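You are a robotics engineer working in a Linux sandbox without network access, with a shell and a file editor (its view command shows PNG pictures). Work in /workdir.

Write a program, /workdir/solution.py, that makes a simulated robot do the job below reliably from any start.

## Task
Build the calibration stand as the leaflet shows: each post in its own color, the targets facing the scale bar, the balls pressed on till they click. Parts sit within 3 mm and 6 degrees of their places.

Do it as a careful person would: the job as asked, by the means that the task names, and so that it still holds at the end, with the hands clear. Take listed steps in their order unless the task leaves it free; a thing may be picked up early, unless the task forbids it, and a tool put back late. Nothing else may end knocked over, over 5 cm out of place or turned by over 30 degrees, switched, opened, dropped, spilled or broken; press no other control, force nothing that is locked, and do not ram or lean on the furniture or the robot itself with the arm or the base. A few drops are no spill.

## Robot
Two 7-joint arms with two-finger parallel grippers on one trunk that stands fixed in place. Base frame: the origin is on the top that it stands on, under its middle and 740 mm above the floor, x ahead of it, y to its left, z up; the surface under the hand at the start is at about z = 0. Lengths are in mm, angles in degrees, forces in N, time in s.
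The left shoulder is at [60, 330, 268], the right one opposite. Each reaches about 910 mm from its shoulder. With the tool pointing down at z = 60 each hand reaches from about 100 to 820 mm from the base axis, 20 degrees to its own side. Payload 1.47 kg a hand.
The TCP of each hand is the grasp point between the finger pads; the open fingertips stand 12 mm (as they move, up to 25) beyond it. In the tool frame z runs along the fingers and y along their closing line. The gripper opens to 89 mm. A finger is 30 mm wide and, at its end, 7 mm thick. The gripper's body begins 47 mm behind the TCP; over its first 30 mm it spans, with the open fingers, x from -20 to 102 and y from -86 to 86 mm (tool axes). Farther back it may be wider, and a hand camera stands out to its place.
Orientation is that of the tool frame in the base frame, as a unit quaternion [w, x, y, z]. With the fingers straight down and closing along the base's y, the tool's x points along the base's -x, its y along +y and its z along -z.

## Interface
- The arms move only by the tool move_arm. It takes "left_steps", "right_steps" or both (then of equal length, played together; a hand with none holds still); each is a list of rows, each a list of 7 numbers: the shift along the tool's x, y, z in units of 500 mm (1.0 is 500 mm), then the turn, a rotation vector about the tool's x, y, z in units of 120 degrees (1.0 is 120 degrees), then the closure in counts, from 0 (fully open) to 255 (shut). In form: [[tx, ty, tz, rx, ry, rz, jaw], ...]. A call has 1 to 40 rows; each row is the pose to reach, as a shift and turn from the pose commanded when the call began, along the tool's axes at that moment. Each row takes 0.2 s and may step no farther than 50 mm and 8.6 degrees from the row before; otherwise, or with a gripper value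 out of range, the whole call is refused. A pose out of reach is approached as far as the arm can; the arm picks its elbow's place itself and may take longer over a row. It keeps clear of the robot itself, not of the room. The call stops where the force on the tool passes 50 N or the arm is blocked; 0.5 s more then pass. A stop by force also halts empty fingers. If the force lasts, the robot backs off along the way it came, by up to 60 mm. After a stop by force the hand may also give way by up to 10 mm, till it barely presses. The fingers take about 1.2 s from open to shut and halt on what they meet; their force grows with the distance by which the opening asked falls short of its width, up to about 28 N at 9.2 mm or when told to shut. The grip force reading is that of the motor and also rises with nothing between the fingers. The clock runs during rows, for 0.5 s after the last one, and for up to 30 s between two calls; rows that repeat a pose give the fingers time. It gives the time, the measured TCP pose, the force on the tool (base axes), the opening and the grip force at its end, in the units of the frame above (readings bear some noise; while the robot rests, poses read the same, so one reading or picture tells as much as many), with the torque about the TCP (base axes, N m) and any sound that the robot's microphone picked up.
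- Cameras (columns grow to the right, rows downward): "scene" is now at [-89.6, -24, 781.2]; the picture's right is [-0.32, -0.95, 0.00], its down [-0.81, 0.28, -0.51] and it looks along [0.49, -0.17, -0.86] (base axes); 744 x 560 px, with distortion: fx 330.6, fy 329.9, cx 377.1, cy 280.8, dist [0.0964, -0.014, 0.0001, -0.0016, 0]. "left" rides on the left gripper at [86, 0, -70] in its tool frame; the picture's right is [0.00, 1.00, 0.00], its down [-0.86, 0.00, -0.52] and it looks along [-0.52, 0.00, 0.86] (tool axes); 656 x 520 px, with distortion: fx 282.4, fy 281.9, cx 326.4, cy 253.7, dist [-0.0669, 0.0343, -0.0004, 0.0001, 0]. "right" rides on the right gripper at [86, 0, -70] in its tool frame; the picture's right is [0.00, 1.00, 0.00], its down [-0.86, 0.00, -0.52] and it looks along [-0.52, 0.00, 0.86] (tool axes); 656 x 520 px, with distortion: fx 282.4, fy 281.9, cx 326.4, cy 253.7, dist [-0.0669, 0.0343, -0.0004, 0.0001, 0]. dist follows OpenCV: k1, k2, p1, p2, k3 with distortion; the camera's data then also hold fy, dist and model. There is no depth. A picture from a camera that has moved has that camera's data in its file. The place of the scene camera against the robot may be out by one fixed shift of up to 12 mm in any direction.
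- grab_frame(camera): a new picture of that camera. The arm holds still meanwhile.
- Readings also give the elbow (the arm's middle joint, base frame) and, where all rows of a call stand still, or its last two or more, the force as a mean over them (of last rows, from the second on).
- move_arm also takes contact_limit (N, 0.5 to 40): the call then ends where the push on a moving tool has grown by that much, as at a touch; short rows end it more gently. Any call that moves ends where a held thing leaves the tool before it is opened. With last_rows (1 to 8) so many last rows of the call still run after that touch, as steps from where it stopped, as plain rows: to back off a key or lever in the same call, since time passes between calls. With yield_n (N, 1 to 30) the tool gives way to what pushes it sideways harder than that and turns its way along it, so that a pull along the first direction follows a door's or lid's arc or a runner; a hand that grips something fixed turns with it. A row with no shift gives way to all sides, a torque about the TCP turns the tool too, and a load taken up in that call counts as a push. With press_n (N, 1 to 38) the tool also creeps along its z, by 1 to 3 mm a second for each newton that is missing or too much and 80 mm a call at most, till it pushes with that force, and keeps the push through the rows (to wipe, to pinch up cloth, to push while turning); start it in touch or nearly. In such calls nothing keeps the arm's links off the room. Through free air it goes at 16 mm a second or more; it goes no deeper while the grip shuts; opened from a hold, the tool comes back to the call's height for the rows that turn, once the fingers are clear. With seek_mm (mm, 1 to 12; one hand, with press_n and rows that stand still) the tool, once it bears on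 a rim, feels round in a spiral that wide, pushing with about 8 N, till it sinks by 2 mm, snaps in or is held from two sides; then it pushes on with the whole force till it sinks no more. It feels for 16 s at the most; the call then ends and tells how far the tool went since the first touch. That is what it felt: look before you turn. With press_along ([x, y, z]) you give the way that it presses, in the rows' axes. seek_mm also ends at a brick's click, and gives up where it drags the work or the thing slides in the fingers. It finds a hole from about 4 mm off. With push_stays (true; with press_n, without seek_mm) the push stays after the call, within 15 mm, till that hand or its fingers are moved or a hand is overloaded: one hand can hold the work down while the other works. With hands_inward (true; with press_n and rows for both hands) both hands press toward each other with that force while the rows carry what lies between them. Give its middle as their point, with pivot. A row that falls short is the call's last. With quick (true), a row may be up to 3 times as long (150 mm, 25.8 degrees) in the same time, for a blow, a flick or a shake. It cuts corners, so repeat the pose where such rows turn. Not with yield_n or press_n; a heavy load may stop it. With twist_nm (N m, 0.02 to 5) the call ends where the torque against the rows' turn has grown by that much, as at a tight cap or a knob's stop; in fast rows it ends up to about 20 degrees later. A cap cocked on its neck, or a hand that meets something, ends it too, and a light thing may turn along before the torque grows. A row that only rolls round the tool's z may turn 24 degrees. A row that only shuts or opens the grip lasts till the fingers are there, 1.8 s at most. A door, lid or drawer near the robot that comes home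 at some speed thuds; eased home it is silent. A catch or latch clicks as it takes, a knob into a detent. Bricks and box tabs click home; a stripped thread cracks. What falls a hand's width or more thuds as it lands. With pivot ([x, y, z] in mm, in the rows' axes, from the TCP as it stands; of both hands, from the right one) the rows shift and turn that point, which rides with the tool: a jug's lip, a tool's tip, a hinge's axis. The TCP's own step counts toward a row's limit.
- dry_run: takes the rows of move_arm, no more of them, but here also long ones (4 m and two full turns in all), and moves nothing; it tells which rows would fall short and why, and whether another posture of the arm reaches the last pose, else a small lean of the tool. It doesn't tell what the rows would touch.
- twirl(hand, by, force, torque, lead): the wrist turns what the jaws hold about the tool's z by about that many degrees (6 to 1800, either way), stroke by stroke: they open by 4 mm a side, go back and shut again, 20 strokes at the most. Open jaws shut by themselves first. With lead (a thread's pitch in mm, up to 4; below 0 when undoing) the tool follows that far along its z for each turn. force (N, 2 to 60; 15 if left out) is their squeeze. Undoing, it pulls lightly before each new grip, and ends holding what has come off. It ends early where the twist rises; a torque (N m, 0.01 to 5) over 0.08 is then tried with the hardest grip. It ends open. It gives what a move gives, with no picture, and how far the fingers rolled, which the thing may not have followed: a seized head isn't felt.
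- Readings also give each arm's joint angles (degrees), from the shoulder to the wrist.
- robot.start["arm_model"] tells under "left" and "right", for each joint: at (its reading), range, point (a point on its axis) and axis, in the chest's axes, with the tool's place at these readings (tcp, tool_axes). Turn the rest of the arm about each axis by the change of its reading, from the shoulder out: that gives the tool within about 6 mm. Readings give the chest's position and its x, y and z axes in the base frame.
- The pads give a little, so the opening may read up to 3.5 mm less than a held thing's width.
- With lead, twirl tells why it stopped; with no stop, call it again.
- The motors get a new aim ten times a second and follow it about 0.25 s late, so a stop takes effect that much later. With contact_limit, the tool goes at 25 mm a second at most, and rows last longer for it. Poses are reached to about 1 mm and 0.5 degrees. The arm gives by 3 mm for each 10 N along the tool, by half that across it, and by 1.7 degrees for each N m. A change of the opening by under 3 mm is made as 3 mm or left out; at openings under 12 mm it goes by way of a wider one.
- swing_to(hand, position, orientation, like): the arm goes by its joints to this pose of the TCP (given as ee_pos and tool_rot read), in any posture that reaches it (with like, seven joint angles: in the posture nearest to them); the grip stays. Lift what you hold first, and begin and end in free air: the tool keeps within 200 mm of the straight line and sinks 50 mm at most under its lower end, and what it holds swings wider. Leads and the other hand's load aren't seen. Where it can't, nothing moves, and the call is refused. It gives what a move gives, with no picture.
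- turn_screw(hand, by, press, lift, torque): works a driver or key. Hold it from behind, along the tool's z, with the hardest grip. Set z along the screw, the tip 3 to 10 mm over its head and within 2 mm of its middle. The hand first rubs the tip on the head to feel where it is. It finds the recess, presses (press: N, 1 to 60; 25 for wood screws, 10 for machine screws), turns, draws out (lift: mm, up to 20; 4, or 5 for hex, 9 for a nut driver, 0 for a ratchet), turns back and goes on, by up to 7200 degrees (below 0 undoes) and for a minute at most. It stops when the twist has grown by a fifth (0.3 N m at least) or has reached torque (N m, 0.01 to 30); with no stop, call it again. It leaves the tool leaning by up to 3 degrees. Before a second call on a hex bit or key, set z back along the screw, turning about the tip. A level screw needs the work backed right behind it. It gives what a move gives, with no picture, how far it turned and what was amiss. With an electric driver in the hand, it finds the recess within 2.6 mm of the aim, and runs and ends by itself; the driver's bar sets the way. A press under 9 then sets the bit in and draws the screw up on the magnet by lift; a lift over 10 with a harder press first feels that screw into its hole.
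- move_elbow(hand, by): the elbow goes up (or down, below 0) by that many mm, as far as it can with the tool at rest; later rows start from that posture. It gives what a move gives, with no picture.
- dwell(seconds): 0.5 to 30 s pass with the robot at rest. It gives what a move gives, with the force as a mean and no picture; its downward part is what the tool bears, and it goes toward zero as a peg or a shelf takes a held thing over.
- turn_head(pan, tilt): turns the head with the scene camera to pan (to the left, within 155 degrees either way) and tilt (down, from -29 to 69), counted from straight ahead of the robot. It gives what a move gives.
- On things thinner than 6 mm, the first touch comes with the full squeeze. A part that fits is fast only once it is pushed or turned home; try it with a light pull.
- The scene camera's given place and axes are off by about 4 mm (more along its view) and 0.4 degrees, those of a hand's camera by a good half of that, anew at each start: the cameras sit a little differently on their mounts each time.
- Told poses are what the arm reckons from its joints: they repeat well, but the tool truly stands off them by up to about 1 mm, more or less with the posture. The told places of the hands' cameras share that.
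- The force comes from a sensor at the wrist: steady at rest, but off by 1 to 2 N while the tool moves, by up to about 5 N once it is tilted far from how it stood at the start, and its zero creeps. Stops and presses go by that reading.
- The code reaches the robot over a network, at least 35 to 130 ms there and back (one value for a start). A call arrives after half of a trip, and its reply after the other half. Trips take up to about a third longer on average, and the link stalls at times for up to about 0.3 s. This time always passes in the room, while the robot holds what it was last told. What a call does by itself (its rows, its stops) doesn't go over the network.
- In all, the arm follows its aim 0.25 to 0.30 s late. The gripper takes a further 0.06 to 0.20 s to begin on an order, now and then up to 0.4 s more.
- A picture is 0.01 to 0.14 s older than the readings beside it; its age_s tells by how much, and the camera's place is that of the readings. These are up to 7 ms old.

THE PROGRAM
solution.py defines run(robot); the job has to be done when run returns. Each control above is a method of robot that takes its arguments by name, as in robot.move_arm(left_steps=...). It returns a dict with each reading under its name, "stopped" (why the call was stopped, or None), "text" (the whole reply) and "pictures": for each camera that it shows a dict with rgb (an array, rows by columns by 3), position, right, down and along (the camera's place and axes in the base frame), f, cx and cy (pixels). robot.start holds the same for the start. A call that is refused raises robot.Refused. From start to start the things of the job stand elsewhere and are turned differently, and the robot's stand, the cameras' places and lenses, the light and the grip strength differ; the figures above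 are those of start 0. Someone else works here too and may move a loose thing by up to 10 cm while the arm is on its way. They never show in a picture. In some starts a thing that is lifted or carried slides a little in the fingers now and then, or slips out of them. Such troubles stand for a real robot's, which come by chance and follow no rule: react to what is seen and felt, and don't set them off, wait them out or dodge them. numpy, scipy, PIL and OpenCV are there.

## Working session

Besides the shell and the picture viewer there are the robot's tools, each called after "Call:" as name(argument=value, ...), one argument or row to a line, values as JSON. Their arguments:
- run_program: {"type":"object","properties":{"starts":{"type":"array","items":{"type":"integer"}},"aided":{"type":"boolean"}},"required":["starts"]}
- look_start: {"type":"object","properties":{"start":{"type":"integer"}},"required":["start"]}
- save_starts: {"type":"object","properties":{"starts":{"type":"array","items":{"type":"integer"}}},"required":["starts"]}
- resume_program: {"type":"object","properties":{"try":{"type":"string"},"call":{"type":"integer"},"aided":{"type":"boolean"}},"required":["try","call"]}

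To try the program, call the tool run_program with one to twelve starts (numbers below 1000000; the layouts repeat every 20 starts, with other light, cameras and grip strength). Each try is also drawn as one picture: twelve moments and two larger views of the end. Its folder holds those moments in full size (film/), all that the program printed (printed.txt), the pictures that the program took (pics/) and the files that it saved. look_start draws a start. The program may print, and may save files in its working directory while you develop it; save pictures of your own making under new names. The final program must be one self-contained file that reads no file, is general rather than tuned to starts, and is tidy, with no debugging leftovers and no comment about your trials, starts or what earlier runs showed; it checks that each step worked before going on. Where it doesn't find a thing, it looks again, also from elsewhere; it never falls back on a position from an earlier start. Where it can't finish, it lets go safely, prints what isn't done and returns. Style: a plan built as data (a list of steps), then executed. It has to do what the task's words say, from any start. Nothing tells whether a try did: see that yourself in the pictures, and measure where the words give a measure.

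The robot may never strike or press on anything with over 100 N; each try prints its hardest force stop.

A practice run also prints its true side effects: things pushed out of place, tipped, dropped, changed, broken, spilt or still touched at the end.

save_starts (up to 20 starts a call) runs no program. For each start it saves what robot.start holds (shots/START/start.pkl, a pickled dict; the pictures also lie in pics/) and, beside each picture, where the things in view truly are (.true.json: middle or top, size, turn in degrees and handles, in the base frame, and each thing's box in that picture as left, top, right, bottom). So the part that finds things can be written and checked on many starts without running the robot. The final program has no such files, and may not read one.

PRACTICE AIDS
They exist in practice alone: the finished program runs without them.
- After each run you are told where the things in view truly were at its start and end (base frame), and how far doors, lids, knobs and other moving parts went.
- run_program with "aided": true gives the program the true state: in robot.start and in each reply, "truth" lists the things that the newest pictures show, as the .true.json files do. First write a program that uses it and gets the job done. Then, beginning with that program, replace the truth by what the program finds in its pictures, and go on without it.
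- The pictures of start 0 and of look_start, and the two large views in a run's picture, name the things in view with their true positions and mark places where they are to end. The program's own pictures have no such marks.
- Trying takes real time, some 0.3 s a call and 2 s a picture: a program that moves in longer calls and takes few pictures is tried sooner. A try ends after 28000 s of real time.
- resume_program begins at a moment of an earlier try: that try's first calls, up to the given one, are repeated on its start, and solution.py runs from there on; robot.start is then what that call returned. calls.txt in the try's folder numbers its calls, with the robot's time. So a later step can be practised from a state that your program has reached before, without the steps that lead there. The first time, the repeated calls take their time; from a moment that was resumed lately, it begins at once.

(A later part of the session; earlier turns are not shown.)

```bash
cd /workdir && cat src/40_arm.py
```

```text
# ---------------------------------------------------------------- the arms

MAX_OPENING = 88.9
HEAD_POLE = [rod(0, 0, (0, 90), 52, 'black'), rod(0, 0, (90, 115), 78, 'black'),
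             rod(0, 0, (0, 760), 35, 'black').moved(Pose((0, 0, 110), spin(Y, -10)))]
# Capsules round the right arm's links, stretched upright, from its shoulder: link, two ends, radius.
LIMBS = [(0, (0, 0, -262), (0, 0, 0), 48), (0, (0, -15, 0), (0, 40, 0), 48),
         (1, (0, 85, 0), (0, 85, 130), 44), (1, (0, 85, 130), (0, 0, 130), 46),
         (2, (0, 0, 160), (0, 0, 220), 44), (2, (20, 0, 255), (52, 0, 293), 46),
         (3, (52, -35, 293), (52, -75, 293), 44), (3, (-15, -55, 310), (-25, 0, 420), 46),
         (4, (-25, 0, 460), (-25, 0, 510), 42), (4, (-25, -25, 545), (-25, -55, 635), 36),
         (5, (-25, 0, 635), (-101, 0, 635), 42), (5, (-101, 0, 675), (-101, 0, 730), 39)]
SELF_GAP = 20.0
HOVER, CARRY_STRIDE = 65.0, 90.0


def fingertip(opening):
    """How far the fingertips stand beyond the TCP."""
    return np.sqrt(55.0 ** 2 - (opening / 2 - 9) ** 2) - 30.0


@functools.lru_cache(256)
def hand_beads(opening):
    """Spheres (x, y, z, radius) that cover the gripper and its camera, in the tool frame."""
    tip, half = fingertip(opening), opening / 2
    beads = [(3, y, -68, 24) for y in (-28, 0, 28)] + [(2, y, -100, 30) for y in (-22, 22)]
    beads += [(0, y, -135, 37) for y in (-14, 14)] + [(91, 0, -77, 19), (65, 0, -100, 10), (45, 0, -115, 12)]
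    for side in (-1, 1):
        for x, back in itertools.product((-14.5, -5, 5, 14.5), (1, 10, 20, 32)):
            beads += [(x, side * (half + y), tip - back, 1) for y in (1, 6.5 + 0.15 * back)]
        beads += [(x, side * (half + 10), tip - 44, 12) for x in (-5, 5)]
        beads += [(0, side * (half + 24), tip - 56, 12), (0, side * (half + 31), tip - 70, 12)]
    return np.array(beads, float)


def thing_beads(shape):
    """Spheres that cover a part, in its own frame."""
    beads = []
    for solid in shape:
        h = solid.half
        if solid.kind == 'ball':
            beads.append(np.r_[solid.pose.p, h[0]][None])
        elif h.min() > 1:
            radius = h.min() if solid.kind == 'rod' else 1.0
            axes = [np.linspace(radius - a, a - radius, 1 + int(np.ceil((a - radius) / 6))) for a in h]
            centres = solid.pose(np.array(list(itertools.product(*axes))))
            beads.append(np.c_[centres, np.full(len(centres), radius)])
    return np.vstack(beads)


def gap_to(solids, centres, radii):
    """Least gap between spheres and solids, over the last axis of the spheres; wide gaps are only told as wide."""
    cloud = centres.reshape(-1, 3).T
    low, high, reach = cloud.min(1), cloud.max(1), radii.max() + 65
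    near = [s for s in solids if s.half.min() > 0.5
            and (np.abs(np.clip(s.pose.p, low, high) - s.pose.p) < np.abs(s.pose.R) @ s.half + reach).all()]
    return (distance_to(near, centres) - radii).min(-1)


def gap_between(a, a_radii, b, b_radii):
    squares = (a ** 2).sum(-1)[..., None] + (b ** 2).sum(-1)[..., None, :] - 2 * a @ np.swapaxes(b, -1, -2)
    return (np.sqrt(np.maximum(squares, 0)) - a_radii[:, None] - b_radii).min((-1, -2))


class Chain:
    """Kinematics of one arm, from the model that the robot gives."""

    def __init__(self, model, chest):
        back, points, axes = Pose(chest), [], []
        for point, axis, at in zip(np.array(model['point']), model['axis'], model['at']):
            points.append(back(point))
            axes.append(np.round(back.R @ axis))
            back = back @ Pose(point, spin(axis, -at)) @ Pose(-point)
        self.points, self.axes = np.array(points), np.array(axes)
        self.tool = Pose(back(model['tcp']), np.round(back.R @ np.array(model['tool_axes']).T))
        self.low, self.high = np.array(model['range']).T
        self.shoulder = self.points[1]
        beads = [(link, *(self.shoulder + point * [1, self.axes[0, 2], 1]), radius) for link, a, b, radius in LIMBS
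                 for point in np.linspace(a, b, 1 + int(np.ceil(norm(np.subtract(a, b)) / 45)))]
        beads = np.array(beads)
        self.links, self.centres, self.radii = beads[:, 0].astype(int), beads[:, 1:4], beads[:, 4]

    def forward(self, postures):
        """For each posture: the centres of the links' spheres, the TCP and the tool's axes."""
        q = np.atleast_2d(postures)
        turn, shift = np.tile(EYE, (len(q), 1, 1)), np.zeros((len(q), 3))
        centres = np.zeros((len(q), len(self.links), 3))
        for i, (point, axis) in enumerate(zip(self.points, self.axes)):
            step = spin(axis, q[:, i])
            shift = shift + np.einsum('nij,nj->ni', turn, point - step @ point)
            turn = turn @ step
            centres[:, self.links == i] = self.centres[self.links == i] @ turn.transpose(0, 2, 1) + shift[:, None]
        return centres, turn @ self.tool.p + shift, turn @ self.tool.R

    def pose(self, posture):
        _, p, R = self.forward(posture)
        return Pose(p[0], R[0])

    def postures(self, pose, step=3.0):
        """All postures that reach a pose, in closed form for each angle of the last joint."""
        P, A = self.points, self.axes
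        q7 = np.arange(self.low[6] + 1, self.high[6], step)
        hand = pose @ self.tool.inverse()
        link6 = hand.R @ spin(A[6], -q7)
        reach = hand(P[6]) + link6 @ (P[5] - P[6]) - self.shoulder
        upper, fore = P[3] - P[1], P[5] - P[3]
        bend = ((reach ** 2).sum(1) - upper @ upper - fore @ fore) / (2 * norm(upper) * norm(fore))
        keep = np.abs(bend) < 1
        if not keep.any():
            return np.zeros((0, 7))
        q7, link6, u = q7[keep], link6[keep], unit(reach[keep])
        q4 = np.degrees(np.arccos(bend[keep]) + np.arctan2(upper[0], upper[2]) - np.arctan2(fore[0], fore[2]))
        elbow = spin(Y, q4)
        u0 = unit(upper + elbow @ fore)
        v0 = np.cross(Y, u0)
        lean = (link6[:, :, 1] * u).sum(1)
        across = link6[:, :, 1] - lean[:, None] * u
        cosine = -lean * (elbow[:, :, 2] * u0).sum(1) / ((elbow[:, :, 2] * v0).sum(1) * (norm(across) + 1e-9))
        sine, found = np.sqrt(np.clip(1 - cosine ** 2, 0, 1)), []
        for side, s in itertools.product((1, -1), (1, -1)):
            v = cosine[:, None] * unit(across) + side * sine[:, None] * np.cross(u, unit(across))
            link3 = np.stack([u, v, np.cross(u, v)], 2) @ np.stack([u0, v0, np.cross(u0, v0)], 1)
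            wrist = (link3 @ elbow).transpose(0, 2, 1) @ link6
            q1 = np.arctan2(s * link3[:, 1, 2], s * link3[:, 0, 2]) * A[0, 2]
            q2 = s * np.arccos(np.clip(link3[:, 2, 2], -1, 1))
            q3 = np.arctan2(s * link3[:, 2, 1], -s * link3[:, 2, 0]) * A[2, 2]
            q5 = np.arctan2(-wrist[:, 0, 1], wrist[:, 1, 1]) * A[4, 2]
            q6 = np.arctan2(-wrist[:, 2, 0], wrist[:, 2, 2])
            found.append(np.c_[np.degrees(np.c_[q1, q2, q3]), q4, np.degrees(np.c_[q5, q6]), q7][np.abs(cosine) < 1])
        q = np.vstack(found)
        return q[self.slack(q) > 3]

    def slack(self, q):
        return np.minimum(q - self.low, self.high - q).min(-1)

    def strain(self, q):
        """Small for postures with the elbow up and the wrist not flipped, away from singular ones and joints' ends."""
        return ((q[:, 2] / 70) ** 2 + (q[:, 4] / 80) ** 2 + (np.maximum(0, 22 - self.slack(q)) / 9) ** 2
                + (np.clip(20 - q[:, 5], 0, 35) / 10) ** 2 + (np.maximum(0, 50 - q[:, 3]) / 12) ** 2)


class Arm:
    """One arm: its readings, where it can go, and its moves."""

    def __init__(self, robot, side, world):
        self.robot, self.side, self.world, self.other = robot, side, world, None
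        self.chain = Chain(robot.start['arm_model'][side], np.array(robot.start['chest position']))
        self.camera_error, self.rest, self.clicked = np.zeros(6), None, False
        self.jaw, self.load, self.grip, self.held_opening = 0, None, None, 0.0
        self.random = np.random.default_rng(0)
        self.read(robot.start)
        camera = robot.start['pictures'][side]
        axes = Rotation.from_matrix(np.array([camera['right'], camera['down'], camera['along']]).T).as_matrix()
        self.mount = self.pose.inverse() @ Pose(camera['position'], axes)

    def read(self, reply):
        w, *xyz = reply[self.side + '_tool_rot']
        self.pose = Pose(reply[self.side + '_ee_pos'], Rotation.from_quat([*xyz, w]).as_matrix())
        self.posture = np.array(reply[self.side + '_joint angles'])
        self.force = np.array(reply[self.side + '_force'])
        self.opening = reply[self.side + '_opening']
        if self.load:
            self.load.pose = self.pose @ self.grip
        return reply

    # -- clearance

    def beads(self, opening=None):
        """Spheres round the hand and what it holds, in the tool frame."""
        beads = hand_beads(self.opening if opening is None else opening)
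        if self.load:
            held = thing_beads(self.load.shape)
            beads = np.vstack([beads, np.c_[self.grip(held[:, :3]), held[:, 3]]])
        return beads

    def body(self, posture=None):
        """Centres and radii of spheres round the whole arm, by default as it stands."""
        beads = self.beads()
        beads = beads[beads[:, 3] > 3]
        centres, p, R = (a[0] for a in self.chain.forward(self.posture if posture is None else posture))
        return np.vstack([centres, beads[:, :3] @ R.T + p]), np.r_[self.chain.radii, beads[:, 3]]

    def gaps(self, postures, beads, room, other):
        """For each posture: the gap from the links to the room, and from the robot to itself."""
        links, radii = self.chain.links, self.chain.radii
        centres, p, R = self.chain.forward(postures)
        bulk = beads[(beads[:, 3] > 3) | (np.arange(len(beads)) % 5 == 0)]
        moving = np.concatenate([centres[:, links >= 1], bulk[:, :3] @ R.transpose(0, 2, 1) + p[:, None]], 1)
        sizes, order = np.r_[radii[links >= 1], bulk[:, 3]], np.r_[links[links >= 1], np.full(len(bulk), 7)]
        own = [gap_between(moving, sizes, *other), gap_to(HEAD_POLE, moving, sizes) + 10]
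        for far, near, allowance in ((4, 1, 0), (5, 2, 0), (7, 4, 10)):
            own.append(allowance + gap_between(moving[:, order >= far], sizes[order >= far],
                                               centres[:, links <= near], radii[links <= near]))
        return gap_to(room, centres[:, links >= 2], radii[links >= 2]), np.min(own, 0)

    def hand_gaps(self, postures, beads, room):
        _, p, R = self.chain.forward(postures)
        return gap_to(room, beads[:, :3] @ R.transpose(0, 2, 1) + p[:, None], beads[:, 3])

    def reach(self, poses, beads=None, room=None):
        """The best posture for the first of some nearby poses that leads on to the others, and its cost.

        The other arm is taken to be at its resting place.
        """
        beads = self.beads() if beads is None else beads
        room = self.world.room(self.load) if room is None else room
        first, last, other = None, None, self.other.body(self.other.rest)
        for pose in poses:
            q = self.chain.postures(pose)
            if last is not None and len(q):
                apart = np.abs(last[:, None] - q).max(-1)
                near = apart.min(1) < 40
                q, first, cost = q[apart.argmin(1)[near]], first[near], cost[near]
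            if not len(q):
                return None, np.inf
            if last is None:
                first = q = q[np.argsort(self.chain.strain(q))[:60]]
                cost = np.abs(q - self.posture).max(1) / 500
            limbs, own = self.gaps(q, beads, room, other)
            cost = cost + (self.chain.strain(q) + (np.maximum(0, 45 - own) / 12) ** 2
                           + (np.maximum(0, 60 - limbs) / 20) ** 2) / len(poses)
            clear = (limbs > 25) & (own > SELF_GAP)
            if not clear.any():
                return None, np.inf
            first, last, cost = first[clear], q[clear], cost[clear]
        return first[cost.argmin()], cost.min()

    # -- routes through free air

    def sweep_is_clear(self, a, b, beads, room):
        """Whether the arm may go straight, by its joints, from one posture to another."""
        shares = np.linspace(0, 1, 6 + int(np.abs(b - a).max() / 4))
        q = a + shares[:, None] * (b - a)
        p = self.chain.forward(q)[1]
        if norm(p - p[0] - shares[:, None] * (p[-1] - p[0])).max() > 150 or p[:, 2].min() < p[[0, -1], 2].min() - 30:
            return False
        gone = np.minimum(shares, 1 - shares) * norm(p[-1] - p[0])
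        limbs, own = self.gaps(q, beads, room, self.other.body())
        for gap, wanted, gain in ((limbs, 35, 0), (self.hand_gaps(q, beads, room), 35, 0.1), (own, SELF_GAP + 4, 0)):
            if (gap < np.minimum(wanted, gap[[0, -1]].min() - 2 + gain * gone)).any():
                return False
        return True

    def lifted(self, posture, height):
        q = self.chain.postures(self.chain.pose(posture).shifted(height * Z))
        return [q[np.abs(q - posture).sum(1).argmin()]] if len(q) else []

    def route(self, goal, roam):
        """Postures to pass on the way to the goal: straight, over the top, or by way of random high postures."""
        beads, room = self.beads(), self.world.room(self.load)
        nodes = [self.posture, goal]
        for end, height in itertools.product(nodes[:2], (35, 70, 120, 180, 260)):
            nodes += self.lifted(end, height)
        if roam:
            ends = np.array(nodes)[self.random.integers(len(nodes), size=(2, 10 * roam))]
            q = ends[0] + self.random.random(ends[0].shape) * (ends[1] - ends[0]) + self.random.normal(0, 20, ends[0].shape)
            limbs, own = self.gaps(q, beads, room, self.other.body())
            free = (self.chain.forward(q)[1][:, 2] > 180) & (self.chain.slack(q) > 8) & (np.minimum(limbs, own) > 40)
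            nodes += list(q[free & (self.hand_gaps(q, beads, room) > 40)][:roam])
        q = np.array(nodes)
        costs, checked = np.abs(q[:, None] - q).max(-1) + 50, set()
        for _ in range(1000):
            before = dijkstra(costs, indices=0, return_predecessors=True)[1]
            if before[1] < 0:
                break
            path = [1]
            while path[0]:
                path.insert(0, before[path[0]])
            for edge in zip(path, path[1:]):
                if edge not in checked and not self.sweep_is_clear(q[edge[0]], q[edge[1]], beads, room):
                    costs[edge] = costs[edge[::-1]] = np.inf
                    break
                checked.add(edge)
            else:
                return q[path[1:]]
        return []

    def follow(self, posture):
        """Swings to a posture by a clear route; with a load it goes in short, gentle swings."""
        for roam in (0, 30, 90):
            try:
                for stop in self.route(posture, roam):
                    length = norm(self.chain.pose(stop).p - self.pose.p)
                    for q in np.linspace(self.posture, stop, 2 + int(length / CARRY_STRIDE if self.load else 0))[1:]:
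                        self.swing(q)
            except self.robot.Refused:
                continue
            if np.abs(self.posture - posture).max() < 1 or norm(self.pose.step_to(self.chain.pose(posture))) < 3:
                return self.settle(self.robot.dwell(seconds=0.5))
        raise Trouble(f'the {self.side} arm has no clear way')

    def swing(self, posture):
        pose = self.chain.pose(posture)
        *xyz, w = Rotation.from_matrix(pose.R).as_quat().tolist()
        reply = self.settle(self.robot.swing_to(hand=self.side, position=pose.p.tolist(), orientation=[w, *xyz],
                                                like=posture.tolist()))
        if reply['stopped']:
            raise Trouble(f'the {self.side} arm was stopped on its way')

    def travel(self, posture):
        if posture is None:
            raise Trouble(f'the {self.side} arm cannot get there')
        self.other.park()
        self.follow(posture)

    def park(self):
        """Takes the hand high and out to its own side."""
        if self.rest is None:
            side = np.sign(self.chain.shoulder[1])
            self.rest = min((self.reach([Pose((230, 620 * side, 400), pointing(yaw * side))])
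                             for yaw in (-90, -135, 180, -45)), key=lambda option: option[1])[0]
            if self.rest is None:
                raise Trouble(f'the {self.side} arm has no place to wait')
        if norm(self.pose.p - self.chain.pose(self.rest).p) > 10:
            self.follow(self.rest)

    # -- straight moves

    def rows(self, poses, stride):
        """Rows for move_arm that lead through some poses and rest at the last."""
        rows, here = [], np.zeros(6)
        for pose in poses:
            way = self.pose.step_to(pose) - here
            count = int(np.ceil(max(norm(way[:3]) / stride, norm(way[3:]) / 5, 1)))
            rows += [here + way * k / count for k in range(1, count + 1)]
            here = here + way
        if len(rows) > 38:
            return self.rows(poses, 1.3 * stride)
        return [[*(row / np.repeat([500, 120], 3)).tolist(), self.jaw] for row in rows + [here] * 2]

    def play(self, rows, **options):
        return self.settle(self.robot.move_arm(**{self.side + '_steps': rows}, **options))

    def can_slide(self, goal):
        return 'short' not in self.robot.dry_run(**{self.side + '_steps': self.rows([goal], 40)})['text']

    def slide(self, goal, stride=20.0, via=(), **options):
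        """Moves the tool straight to a pose and lets it settle."""
        return self.play(self.rows([*via, goal], stride), **options)

    def back_off(self):
        """Opens the empty fingers a little and draws them up and back."""
        self.set_opening(self.opening + 10)
        self.slide(self.pose.shifted(HOVER * unit(Z - self.pose.R[:, 2])), 15, contact_limit=15)

    def stay(self, count, **options):
        return self.play([[0.0] * 6 + [self.jaw]] * count, **options)

    def push(self, force, count, **options):
        """Presses straight down."""
        return self.stay(count, press_n=force, press_along=(-self.pose.R[2]).tolist(), **options)

    def set_opening(self, opening):
        jaw = int(np.clip(round(255 * (1 - opening / MAX_OPENING)), 0, 255))
        if jaw != self.jaw:
            self.jaw = jaw
            self.stay(3)

    def settle(self, reply):
        """Takes in a move's readings and sounds, and notices when the load is no longer held as it was."""
        self.read(reply)
        self.clicked |= 'snap' in reply['text'] or 'click' in reply['text']
        part = self.load
        if part and (self.opening < 1.5 or 'left the tool' in (reply['stopped'] or '')):
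            self.load, part.pose = None, self.world.settled(part, part.pose)
            raise part.lose(f'the {part.name} slipped out of the fingers')
        if part and self.opening < self.held_opening - 4:
            self.held_opening = self.opening
            raise Trouble(f'the {part.name} has turned in the fingers')
        return reply

    def picture(self):
        return View(self.robot.grab_frame(camera=self.side)['pictures'][self.side], self)


def nearest_first(arms, point):
    return sorted(arms, key=lambda arm: norm(arm.chain.shoulder - point))
```

```bash
cd /workdir && cat src/50_world.py src/60_grasp.py
```

```text
# ---------------------------------------------------------------- what stands where

FLOOR = box((-2000, 2000), (-2000, 2000), (-100, 0), 'wood')
UNSEEN = box((230, 800), (-900, 900), (0, 275), 'wood')
# How far a thing may be off (shifts, then turns) when it rests on something level, and when it may lie anyhow.
LEVEL, ANYHOW = (6, 6, 0.3, 0.2, 0.2, 8), (6, 6, 6, 10, 10, 10)
GOOD_SHARE = 0.75


class World:
    """The things on the table, as last seen."""

    def __init__(self):
        self.leaflet, self.plate, self.rack, self.strip, *others = self.fixtures = [
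            Thing(name, name, shape) for name, shape in (
                ('leaflet', leaflet_shape()), ('plate', plate_shape()), ('rack', rack_shape()),
                ('peg strip', strip_shape()), ('case', case_shape()), ('lens', lens_shape()))]
        self.parts = [Thing('scale bar', 'bar', bar_shape())] + [Thing('ball', 'ball', ball_shape()) for _ in SOCKETS]
        self.parts += [Thing(f'{colour} post', 'post', post_shape(colour)) for colour in SOCKETS]
        self.parts += [Thing('target', 'target', target_shape()) for _ in SLOTS]
        self.things = self.fixtures + self.parts
        self.table, self.unseen = box((-50, 750), (-900, 900), (-40, 0), 'wood'), [UNSEEN]
        self.random = np.random.default_rng(0)

    def solids(self, skip=None):
        return [s for t in self.things if t is not skip and not t.lost for s in t.solids()]

    def room(self, skip=None):
        """All that an arm has to keep clear of: lost things where they were last, and a wall behind the table."""
        wall = box(self.table.pose.p[0] + self.table.half[0] + np.array([20, 200]), (-2000, 2000), (0, 2000), 'wood')
        return [FLOOR, wall] + self.unseen + [s for t in self.things if t.pose and t is not skip for s in t.solids()]

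    def floor_under(self, point):
        """The height of the table, or of the board that lies on it there."""
        for board, top in ((self.plate, SEAT_HEIGHT), (self.rack, RACK_TOP), (self.strip, RACK_TOP)):
            if not board.lost and (np.abs(board.pose.local(point))[:2] < board.shape[0].half[:2]).all():
                return top
        return 0.0

    def settled(self, thing, pose):
        """The nearest pose in which a thing lies still on what is under it."""
        middle, poses = pose(thing.core), []
        for up, height in RESTS.get(thing.kind, [(Z, 0)]):
            if thing.kind in ROUND:
                up = spin(Z, heading(pose.R[2])) @ up
            rest = pose.swung(onto(pose.R @ up, Z), middle)
            poses.append(rest.shifted((height + self.floor_under(middle) * (thing.kind in RESTS) - rest.p[2]) * Z))
        return min(poses, key=lambda rest: norm(pose.step_to(rest) / [1, 1, 1, 4, 4, 4]))

    def slots_for(self, thing):
        """The holders and seats in which a thing may stand."""
        poses = [] if self.plate.lost else [self.plate.pose @ step.seat for step in PLAN if step.part == thing.name]
        holders = [] if self.rack.lost else {'post': POST_HOLDERS, 'target': TARGET_HOLDERS}.get(thing.kind, [])
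        return poses + [self.rack.pose @ flat(0, 0, 0, yaw) @ flat(x, y, RACK_TOP) for x, y in holders for yaw in (0, 180)]

    def face_rack(self):
        """The rack looks alike from both ends; the posts in it tell which end is which."""
        posts = [part.pose.p for part in self.parts if part.kind == 'post' and not part.lost]
        if posts and not self.rack.lost and np.median(self.rack.pose.local(posts)[:, 0]) < 0:
            self.rack.pose = self.rack.pose @ flat(0, 0, 0, 180)

    def free_spots(self, part, count=4):
        """Places on the table with room all round, not far from a part and the plate."""
        grid = np.stack(np.meshgrid(np.arange(200, 560, 20), np.arange(-600, 601, 20), [10]), -1).reshape(-1, 3)
        bases = [rod(60, y, (0, 300), 110, 'white') for y in (-330, 330)]
        space = distance_to(self.solids(part) + HEAD_POLE + bases, grid)
        cost = norm(grid - part.middle) + norm(grid - self.plate.middle) - 12 * np.minimum(space, 140)
        spots = []
        for spot in grid[np.argsort(cost)]:
            if len(spots) < count and self.table.distance(spot - 40 * Z) < 1 and all(norm(spot - s) > 120 for s in spots):
                spots.append(spot)
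        return spots

    def lay_downs(self, part):
        """For each way in which a part can rest, its poses on free spots of the table."""
        spots = self.free_spots(part)
        return [[Pose([*(spot - R @ part.core)[:2], height], R)
                 for spot in spots for R in spin(Z, np.arange(0, 360, 30)) @ onto(up, Z)]
                for up, height in RESTS[part.kind]]

    def drop_offs(self, part, height):
        """Poses of a part, tilted as it is, at some height over free spots of the table."""
        beads = thing_beads(part.shape)
        lowest = (part.pose(beads[:, :3])[:, 2] - beads[:, 3]).min()
        return [flat(*spot[:2], height - lowest, yaw) @ part.pose.shifted(-part.middle * [1, 1, 0])
                for spot in self.free_spots(part) for yaw in range(0, 360, 30)]

    def move_plate(self, pose):
        change = pose @ self.plate.pose.inverse()
        for thing in [self.plate] + [p for p in self.parts if p.seated]:
            thing.pose = change @ thing.pose

    def window(self, around=None, radius=0.0):
        """Limits in x and y: round a point, or of the whole table."""
        if around is None:
            return self.table.pose.p[:2, None] + np.outer(self.table.half[:2], (-1, 1))
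        return around[:2, None] + np.array([-radius, radius])

    def leads(self, thing, views, around=None, radius=0.0):
        """Poses in which some views hint at a lost thing, the likeliest first."""
        hunt = Hunt(self, thing, [Evidence(view, self.solids(), self.table) for view in views])
        poses = [pose for pose in hunt.guesses(self.window(around, radius), 12) if hunt.merit(pose) > 15]
        note('leads', thing, [view.number for view in views], *[(pose(thing.core).round(), round(hunt.merit(pose))) for pose in poses[:6]])
        return poses

    def find(self, things, views, around=None, radius=0.0):
        """Seeks things in some views, on the whole table or round a point; tells whether all were found."""
        for thing in things:
            thing.lost = True
        evidence = [Evidence(view, self.solids(), self.table) for view in views]
        for thing in things:
            match = Hunt(self, thing, evidence).best_match(self.window(around, radius))
            if match:
                thing.pose, thing.lost = match.pose, False
                note('found', thing, match)
                for item in evidence:
                    item.add(thing.solids())
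        return not any(thing.lost for thing in things)


class Hunt:
    """The search for the pose of a thing that accounts best for what is odd in some views."""

    def __init__(self, world, thing, evidence):
        self.world, self.thing, self.evidence = world, thing, evidence
        self.others, self.slots, self.loose = world.solids(thing), world.slots_for(thing), thing.kind in RESTS
        self.boards = [FLOOR] + [t.solids()[0] for t in world.fixtures if not t.lost]

    def gain(self, pose):
        return sum(item.gain(self.thing.solids(pose)) for item in self.evidence)

    def plausibility(self, pose):
        """High in a holder; lower lying still, leaning, and lowest where nothing would bear it."""
        if any(norm(slot.p - pose.p) < 3 and angle(slot.R[:, 2], pose.R[:, 2]) < 1 for slot in self.slots):
            return 1.2
        if not self.loose:
            return 1.0
        beads = thing_beads(self.thing.shape)
        centres, radii = pose(beads[:, :3]), beads[:, 3]
        if gap_to(self.boards, centres, radii) < -3:
            return 0.5
        if norm(pose.step_to(self.world.settled(self.thing, pose))) < 2:
            return 1.0
        return 0.88 if gap_to(self.others, centres, radii) < 4 else 0.7

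    def merit(self, pose):
        return self.gain(pose)[0] * self.plausibility(pose)

    def worth(self, match):
        return (self.gain(match.pose)[0] + 2 * match.support) * self.plausibility(match.pose)

    def refine(self, poses, spread, count=1):
        """The best of the fits from the likeliest few of some poses."""
        matches = []
        for pose in sorted(poses, key=self.merit, reverse=True)[:count]:
            views = best_views([item.view for item in self.evidence], pose(self.thing.core))
            matches.append(fit(self.thing, views, self.others, spread, pose=pose) if views else Match(pose))
        return max(matches, key=self.worth)

    def guesses(self, window, count):
        known = [pose for pose in self.slots + [self.thing.pose] if pose]
        poses = [pose for pose in known if (np.clip(pose.p[:2], *window.T) == pose.p[:2]).all()]
        poses += rough_poses(self.thing, self.evidence, window, self.world.random, count)
        return sorted(poses, key=self.merit, reverse=True)[:count]

    def examine(self, guess):
        """The best fit near a guess, whether the thing stands in a holder, lies still, or leans."""
        thing = self.thing
        if not self.loose:
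            return self.refine(thing.lookalikes(guess), LEVEL, 2)
        guess = max(guess, self.refine([guess], ANYHOW).pose, key=self.merit)
        free = self.refine(thing.lookalikes(guess), ANYHOW, 2)
        near = [slot for slot in self.slots if norm(slot(thing.core) - free.pose(thing.core)) < 25]
        resting = [self.world.settled(thing, pose) for pose in thing.lookalikes(free.pose)]
        best = max(free, self.refine(near + resting, LEVEL, 3), key=self.worth)
        for _ in range(10):
            if best.share > GOOD_SHARE or best.seen < 20:
                break
            jogs = self.world.random.normal(size=(12, 6)) * ANYHOW
            trial = max((best.pose @ Pose(thing.core).nudged(jog) @ Pose(-thing.core) for jog in jogs), key=self.merit)
            best = max(best, self.refine(thing.lookalikes(trial), ANYHOW), key=self.worth)
        return best

    def best_match(self, window):
        matches = []
        for _ in range(2):
            for guess in self.guesses(window, 4):
                if self.merit(guess) <= 0:
                    break
                match = self.examine(guess)
                balance, total = self.gain(match.pose)
                note('  candidate', self.thing, match, round(balance), round(balance / (total + 1), 2), self.plausibility(match.pose))
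                if match.share > 0.45 and match.seen > 20 and balance > 30 and match.share + balance / total > 0.85:
                    matches.append(match)
                    if match.share > GOOD_SHARE and self.plausibility(match.pose) > 0.8:
                        return max(matches, key=self.worth)
        return max(matches, key=self.worth, default=None)


# ---------------------------------------------------------------- choosing how to carry a part

PITCHES = (0, -12, 12, -24, 24, -35, 35, -45, 45, -56, 56)
EASY_CARRY, STEEPEST, SHOVE = 5.0, 60.0, 50.0


def holds(part):
    """Where a part can be held: the point, the closing axis (None if round), the width, the bite and a cost."""
    if part.kind == 'bar':
        return [((x, 0, 6), axis, width, 12, abs(x) / 25) for x in (0, -20, 20, -40, 40, -60, 60, -76, 76)
                for axis, width in ((Y, 24), (Z, 12))]
    if part.kind == 'target':
        across = [((0, 0, z), Y, 49.2, 14, abs(z - 52) / 3) for z in (52, 62, 40, 28)] + [((0, 0, 4), Y, 29.6, 8, 10)]
        faces = [((0, y, z), X, 6, 12, 6) for y, z in ((-16, 58), (16, 58), (-16, 30), (16, 30), (0, 8))]
        return across + [((0, 0, 52), X, 6, 14, 3), ((0, 0, 33.9), Z, 67.8, 12, 8)] + faces
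    if part.kind == 'post':
        neck = 2 * part.core[2]
        ends = [((0, 0, z), None, 14, 10, 7) for z in (2, neck - 2)]
        return [((0, 0, z), None, 14, 18, (neck - 18 - z) / 25) for z in np.arange(neck - 18, 10, -20)] + ends
    return [((0, 0, 0), None, 38, 13, 0)]


def closing_lines(part, axis):
    """Directions along which the fingers can close on a part, each with a cost."""
    if axis is not None:
        line = part.pose.R @ axis
        return [(line, 0), (-line, 0)] if abs(line[2]) < 0.75 else []
    axis, compass = part.pose.R[:, 2], np.arange(0, 360, 15)
    if abs(axis[2]) > 0.95:
        return [(line, 0) for line in unit(np.cross(axis, spin(Z, compass) @ X))]
    level = unit(np.cross(axis, Z))
    if part.kind == 'post':
        return [(spin(axis, roll) @ level * side, abs(roll) / 5) for roll in (0, -20, 20, -40, 40) for side in (-1, 1)]
    return [(line, 8 * abs(line @ axis) ** 0.5) for line in spin(Z, compass) @ level]


def lean_cost(degrees):
    return abs(degrees) / 20 + (degrees / 40) ** 2


@dataclass(eq=False)
class Grasp:
    """A pose of the tool and the way up from it; point is where the part is pinched, in the tool's frame."""
    tool: Pose
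    rise: np.ndarray
    point: np.ndarray
    width: float
    opening: float
    cost: float

    def fits(self, solids):
        """Whether the hand has room round a part, on its way in and when shut."""
        wide, shut = hand_beads(self.opening), hand_beads(self.width + 3)
        way = self.tool(wide[:, :3]) + np.array([0, 0.15, 0.3])[:, None, None] * self.rise
        return min(gap_to(solids, way, wide[:, 3]).min(), gap_to(solids, self.tool(shut[:, :3]), shut[:, 3])) > 0.5


def grasps(part, world):
    """Tool poses that close on a part from above, with the fingertips just clear of what it lies on."""
    for point, axis, width, bite, cost in holds(part):
        at, tip = part.pose(point), fingertip(width)
        floor = world.floor_under(at)
        for (line, toll), pitch in itertools.product(closing_lines(part, axis), PITCHES):
            down = unit(line[2] * line - Z)
            R = np.c_[np.cross(line, down), line, down] @ spin(Y, -pitch)
            corner = np.array([15.5 * np.clip(pitch / 12, -1, 1), 0, tip])
            inward = np.array([0, 0, tip - bite]) - corner
            deepest = min((at[2] - floor - 1.7 - abs(line[2]) * (width / 2 + 11)) / (R @ inward)[2], 1)
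            if deepest * (R @ inward)[2] < 1:
                continue
            unseen_face = part.kind == 'target' and R[:, 0] @ part.pose.R[:, 0] > 0
            deep, shallow = corner + deepest * inward, corner + 0.25 * inward
            manners = [(Z, 8, deep, 0), (Z, 4, deep, 1)]
            manners += [(-R[:, 2], 5, deep, 1)] * bool(angle(R[:, 2], -Z) > 18)
            manners += [(Z, 4, corner + 0.5 * inward, 3)] * bool(deepest > 0.6)
            manners += [(-R[:, 2], 6, shallow * [-1, 1, 1], 6)] * bool(abs(pitch) > 30 and at[2] - floor > 30)
            for way, play, contact, price in manners:
                yield Grasp(Pose(at - R @ contact, R), HOVER * way, contact, width, width + 2 * play,
                            cost + toll + price + lean_cost(pitch) + 2 * unseen_face)


def crowding(tool, rise, beads, room):
    """The cost of how near the hand comes to things on its way down to a pose."""
    centres = tool(beads[:, :3]) + np.array([0, 0.2, 0.45, 0.7, 1])[:, None, None] * rise
    near = [s for s in room if s.half.min() > 0.5 and s.distance(tool.p) < 260]
    gaps = np.array([(s.distance(centres) - beads[:, 3]).min() for s in near])
    if gaps.min() < 0.8 or gap_to(HEAD_POLE, centres, beads[:, 3]).min() < 10:
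        return np.inf
    return (np.maximum(0, 7 - gaps) ** 2).sum() / 12


@dataclass
class Carry:
    arm: Arm
    part: Thing
    grasp: Grasp
    goal: Pose
    cost: float


class Planner:
    """Chooses carries in the world as it stands now; tool poses near the shunned ones have failed before."""

    def __init__(self, world, arms, shunned=()):
        self.world, self.arms, self.shunned = world, arms, shunned
        self.crowded, self.strained = {}, {}

    def cost_at(self, arm, part, tool, opening, rise):
        """The cost of coming down to a pose; with no arm, only that of the crowding there."""
        key = (part, opening, *np.round(rise), *np.round(tool.p), *np.round(tool.R.ravel(), 2))
        if key not in self.crowded:
            self.crowded[key] = crowding(tool, rise, hand_beads(opening), self.world.room(part))
        if arm and self.crowded[key] < np.inf and (arm, key) not in self.strained:
            self.strained[arm, key] = arm.reach([tool.shifted(rise), tool], hand_beads(opening),
                                                self.world.room(part))[1]
        return self.crowded[key] + self.strained.get((arm, key), 0)

    def options(self, part):
        return [grasp for grasp in grasps(part, self.world)
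                if all(norm(tool.step_to(grasp.tool)) > 12 for tool in self.shunned)]

    def carry_by(self, arm, part, options, goals, lift):
        """The cheapest way for an arm to bring a part, by one of some grasps, lift mm above one of some goals."""
        pairs, axes, solids = [], np.array([goal.R for goal in goals]), part.solids()
        for grasp in options:
            grip = part.pose.inverse() @ grasp.tool
            leans = angle(axes @ grip.R[:, 2], -Z)
            pairs += [(grasp.cost + lean_cost(leans[i]), grasp, grip, goals[i]) for i in np.flatnonzero(leans < STEEPEST)]
        best, taking, effort = None, {}, len(self.strained)
        for cost, grasp, grip, goal in sorted(pairs, key=lambda pair: pair[0]):
            bound = best.cost if best else np.inf
            if cost > 0.75 * bound - 0.3 or len(self.strained) - effort > (200 if best else 900):
                break
            if grasp not in taking:
                taking[grasp] = 0 if arm.load else (self.cost_at(arm, part, grasp.tool, grasp.opening, grasp.rise)
                                                    if grasp.fits(solids) else np.inf)
            cost += taking[grasp]
            if cost < bound:
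                cost += self.cost_at(arm, part, goal @ grip, grasp.opening, lift * Z)
            if cost < bound:
                best = Carry(arm, part, grasp, goal, cost)
        return best

    def carry(self, parts, goals, lift):
        """A good carry of one of some parts to one of some goals, by either arm, or None."""
        best = None
        for part in parts:
            options = self.options(part)
            for arm in nearest_first(self.arms, (2 * part.middle + goals[0].p) / 3):
                carry = self.carry_by(arm, part, options, goals, lift)
                if carry and (not best or carry.cost < best.cost):
                    best = carry
                if best and best.cost < EASY_CARRY:
                    return best
        return best

    def regrasp(self, step, part):
        """A carry that lays a part down so that it can be taken on to its seat."""
        for goals in self.world.lay_downs(part):
            for _ in range(4):
                carry = goals and self.carry([part], goals, HOVER)
                if not carry:
                    break
                was, part.pose = part.pose, carry.goal
                onward = self.carry([part], step.goals(self.world.plate), step.lift)
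                part.pose = was
                if onward:
                    return carry
                goals = [goal for goal in goals if norm(goal.step_to(carry.goal)[3:]) > 35]
        return None

    def removal(self, part):
        """A carry that takes a part, as it lies, to a free spot; the fingers may keep it a little off the table."""
        carries = (self.carry([part], self.world.drop_offs(part, height), HOVER) for height in (0, 6, 14))
        return next(filter(None, carries), None)

    def clearing(self, part):
        """A carry that moves a loose neighbour out of a part's way."""
        neighbours = [other for other in self.world.parts if other is not part and not other.seated]
        gaps = {other: distance_to(other.solids(), part.middle + 40 * Z) for other in neighbours}
        carries = (self.removal(other) for other in sorted(neighbours, key=gaps.get) if gaps[other] < 110)
        return next(filter(None, carries), None)

    def shove(self, part):
        """An arm, and the poses between which its shut fingertips push a part toward more room; or None."""
        beads, hand, solids = thing_beads(part.shape), hand_beads(0), part.solids()
        centres, radii, others = part.pose(beads[:, :3]), beads[:, 3], self.world.solids(part) + HEAD_POLE
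        options = []
        for yaw, aside in itertools.product(range(0, 360, 20), (0, -15, 15)):
            frame = flat(*part.middle[:2], 0, yaw) @ flat(0, aside)
            way, local = frame.R[:, 0], frame.local(centres)
            gaps = gap_to(others, centres + Z + np.multiply.outer((0, 8, 20, 35, SHOVE), way)[:, None], radii)
            inside = np.abs(local[:, 1]) < 7 + radii
            if gaps.min() < min(gaps[0], 0) - 1 or not inside.any():
                continue
            x, _, z = (local - np.outer(radii, X))[inside][(local[:, 0] - radii - local[:, 2] / 4)[inside].argmin()]
            room = min(distance_to(others, part.middle + SHOVE * way), 60)
            for turn, pitch, drop in itertools.product((90, -90, 0, 180), (0, -15, 15, -30, 30), (8, 4, 1.5)):
                R = pointing(turn, pitch)
                tips = hand[hand[:, 2] > fingertip(0) - 12, :3] @ R.T
                tool = frame @ Pose((x - 4 - tips[:, 0].max(), -tips[:, 1].mean(), z - drop - tips[:, 2].min()), R)
                options.append((lean_cost(pitch) + (abs(aside) - drop) / 4 - room / 5, tool, way))
        for _, tool, way in sorted(options, key=lambda option: option[0]):
            path = [tool.shifted(share * SHOVE * way) for share in (0, 0.25, 0.5, 0.75, 1)]
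            if (all(norm(other.step_to(tool)) > 12 for other in self.shunned)
                    and crowding(tool, HOVER * Z, hand, solids + [FLOOR]) < np.inf
                    and all(self.cost_at(None, part, pose, 0, HOVER * Z) < np.inf for pose in path)):
                for arm in nearest_first(self.arms, part.middle):
                    if arm.reach([tool.shifted(HOVER * Z), tool, path[-1]], hand)[0] is not None:
                        return arm, tool, path[-1]
        return None
```

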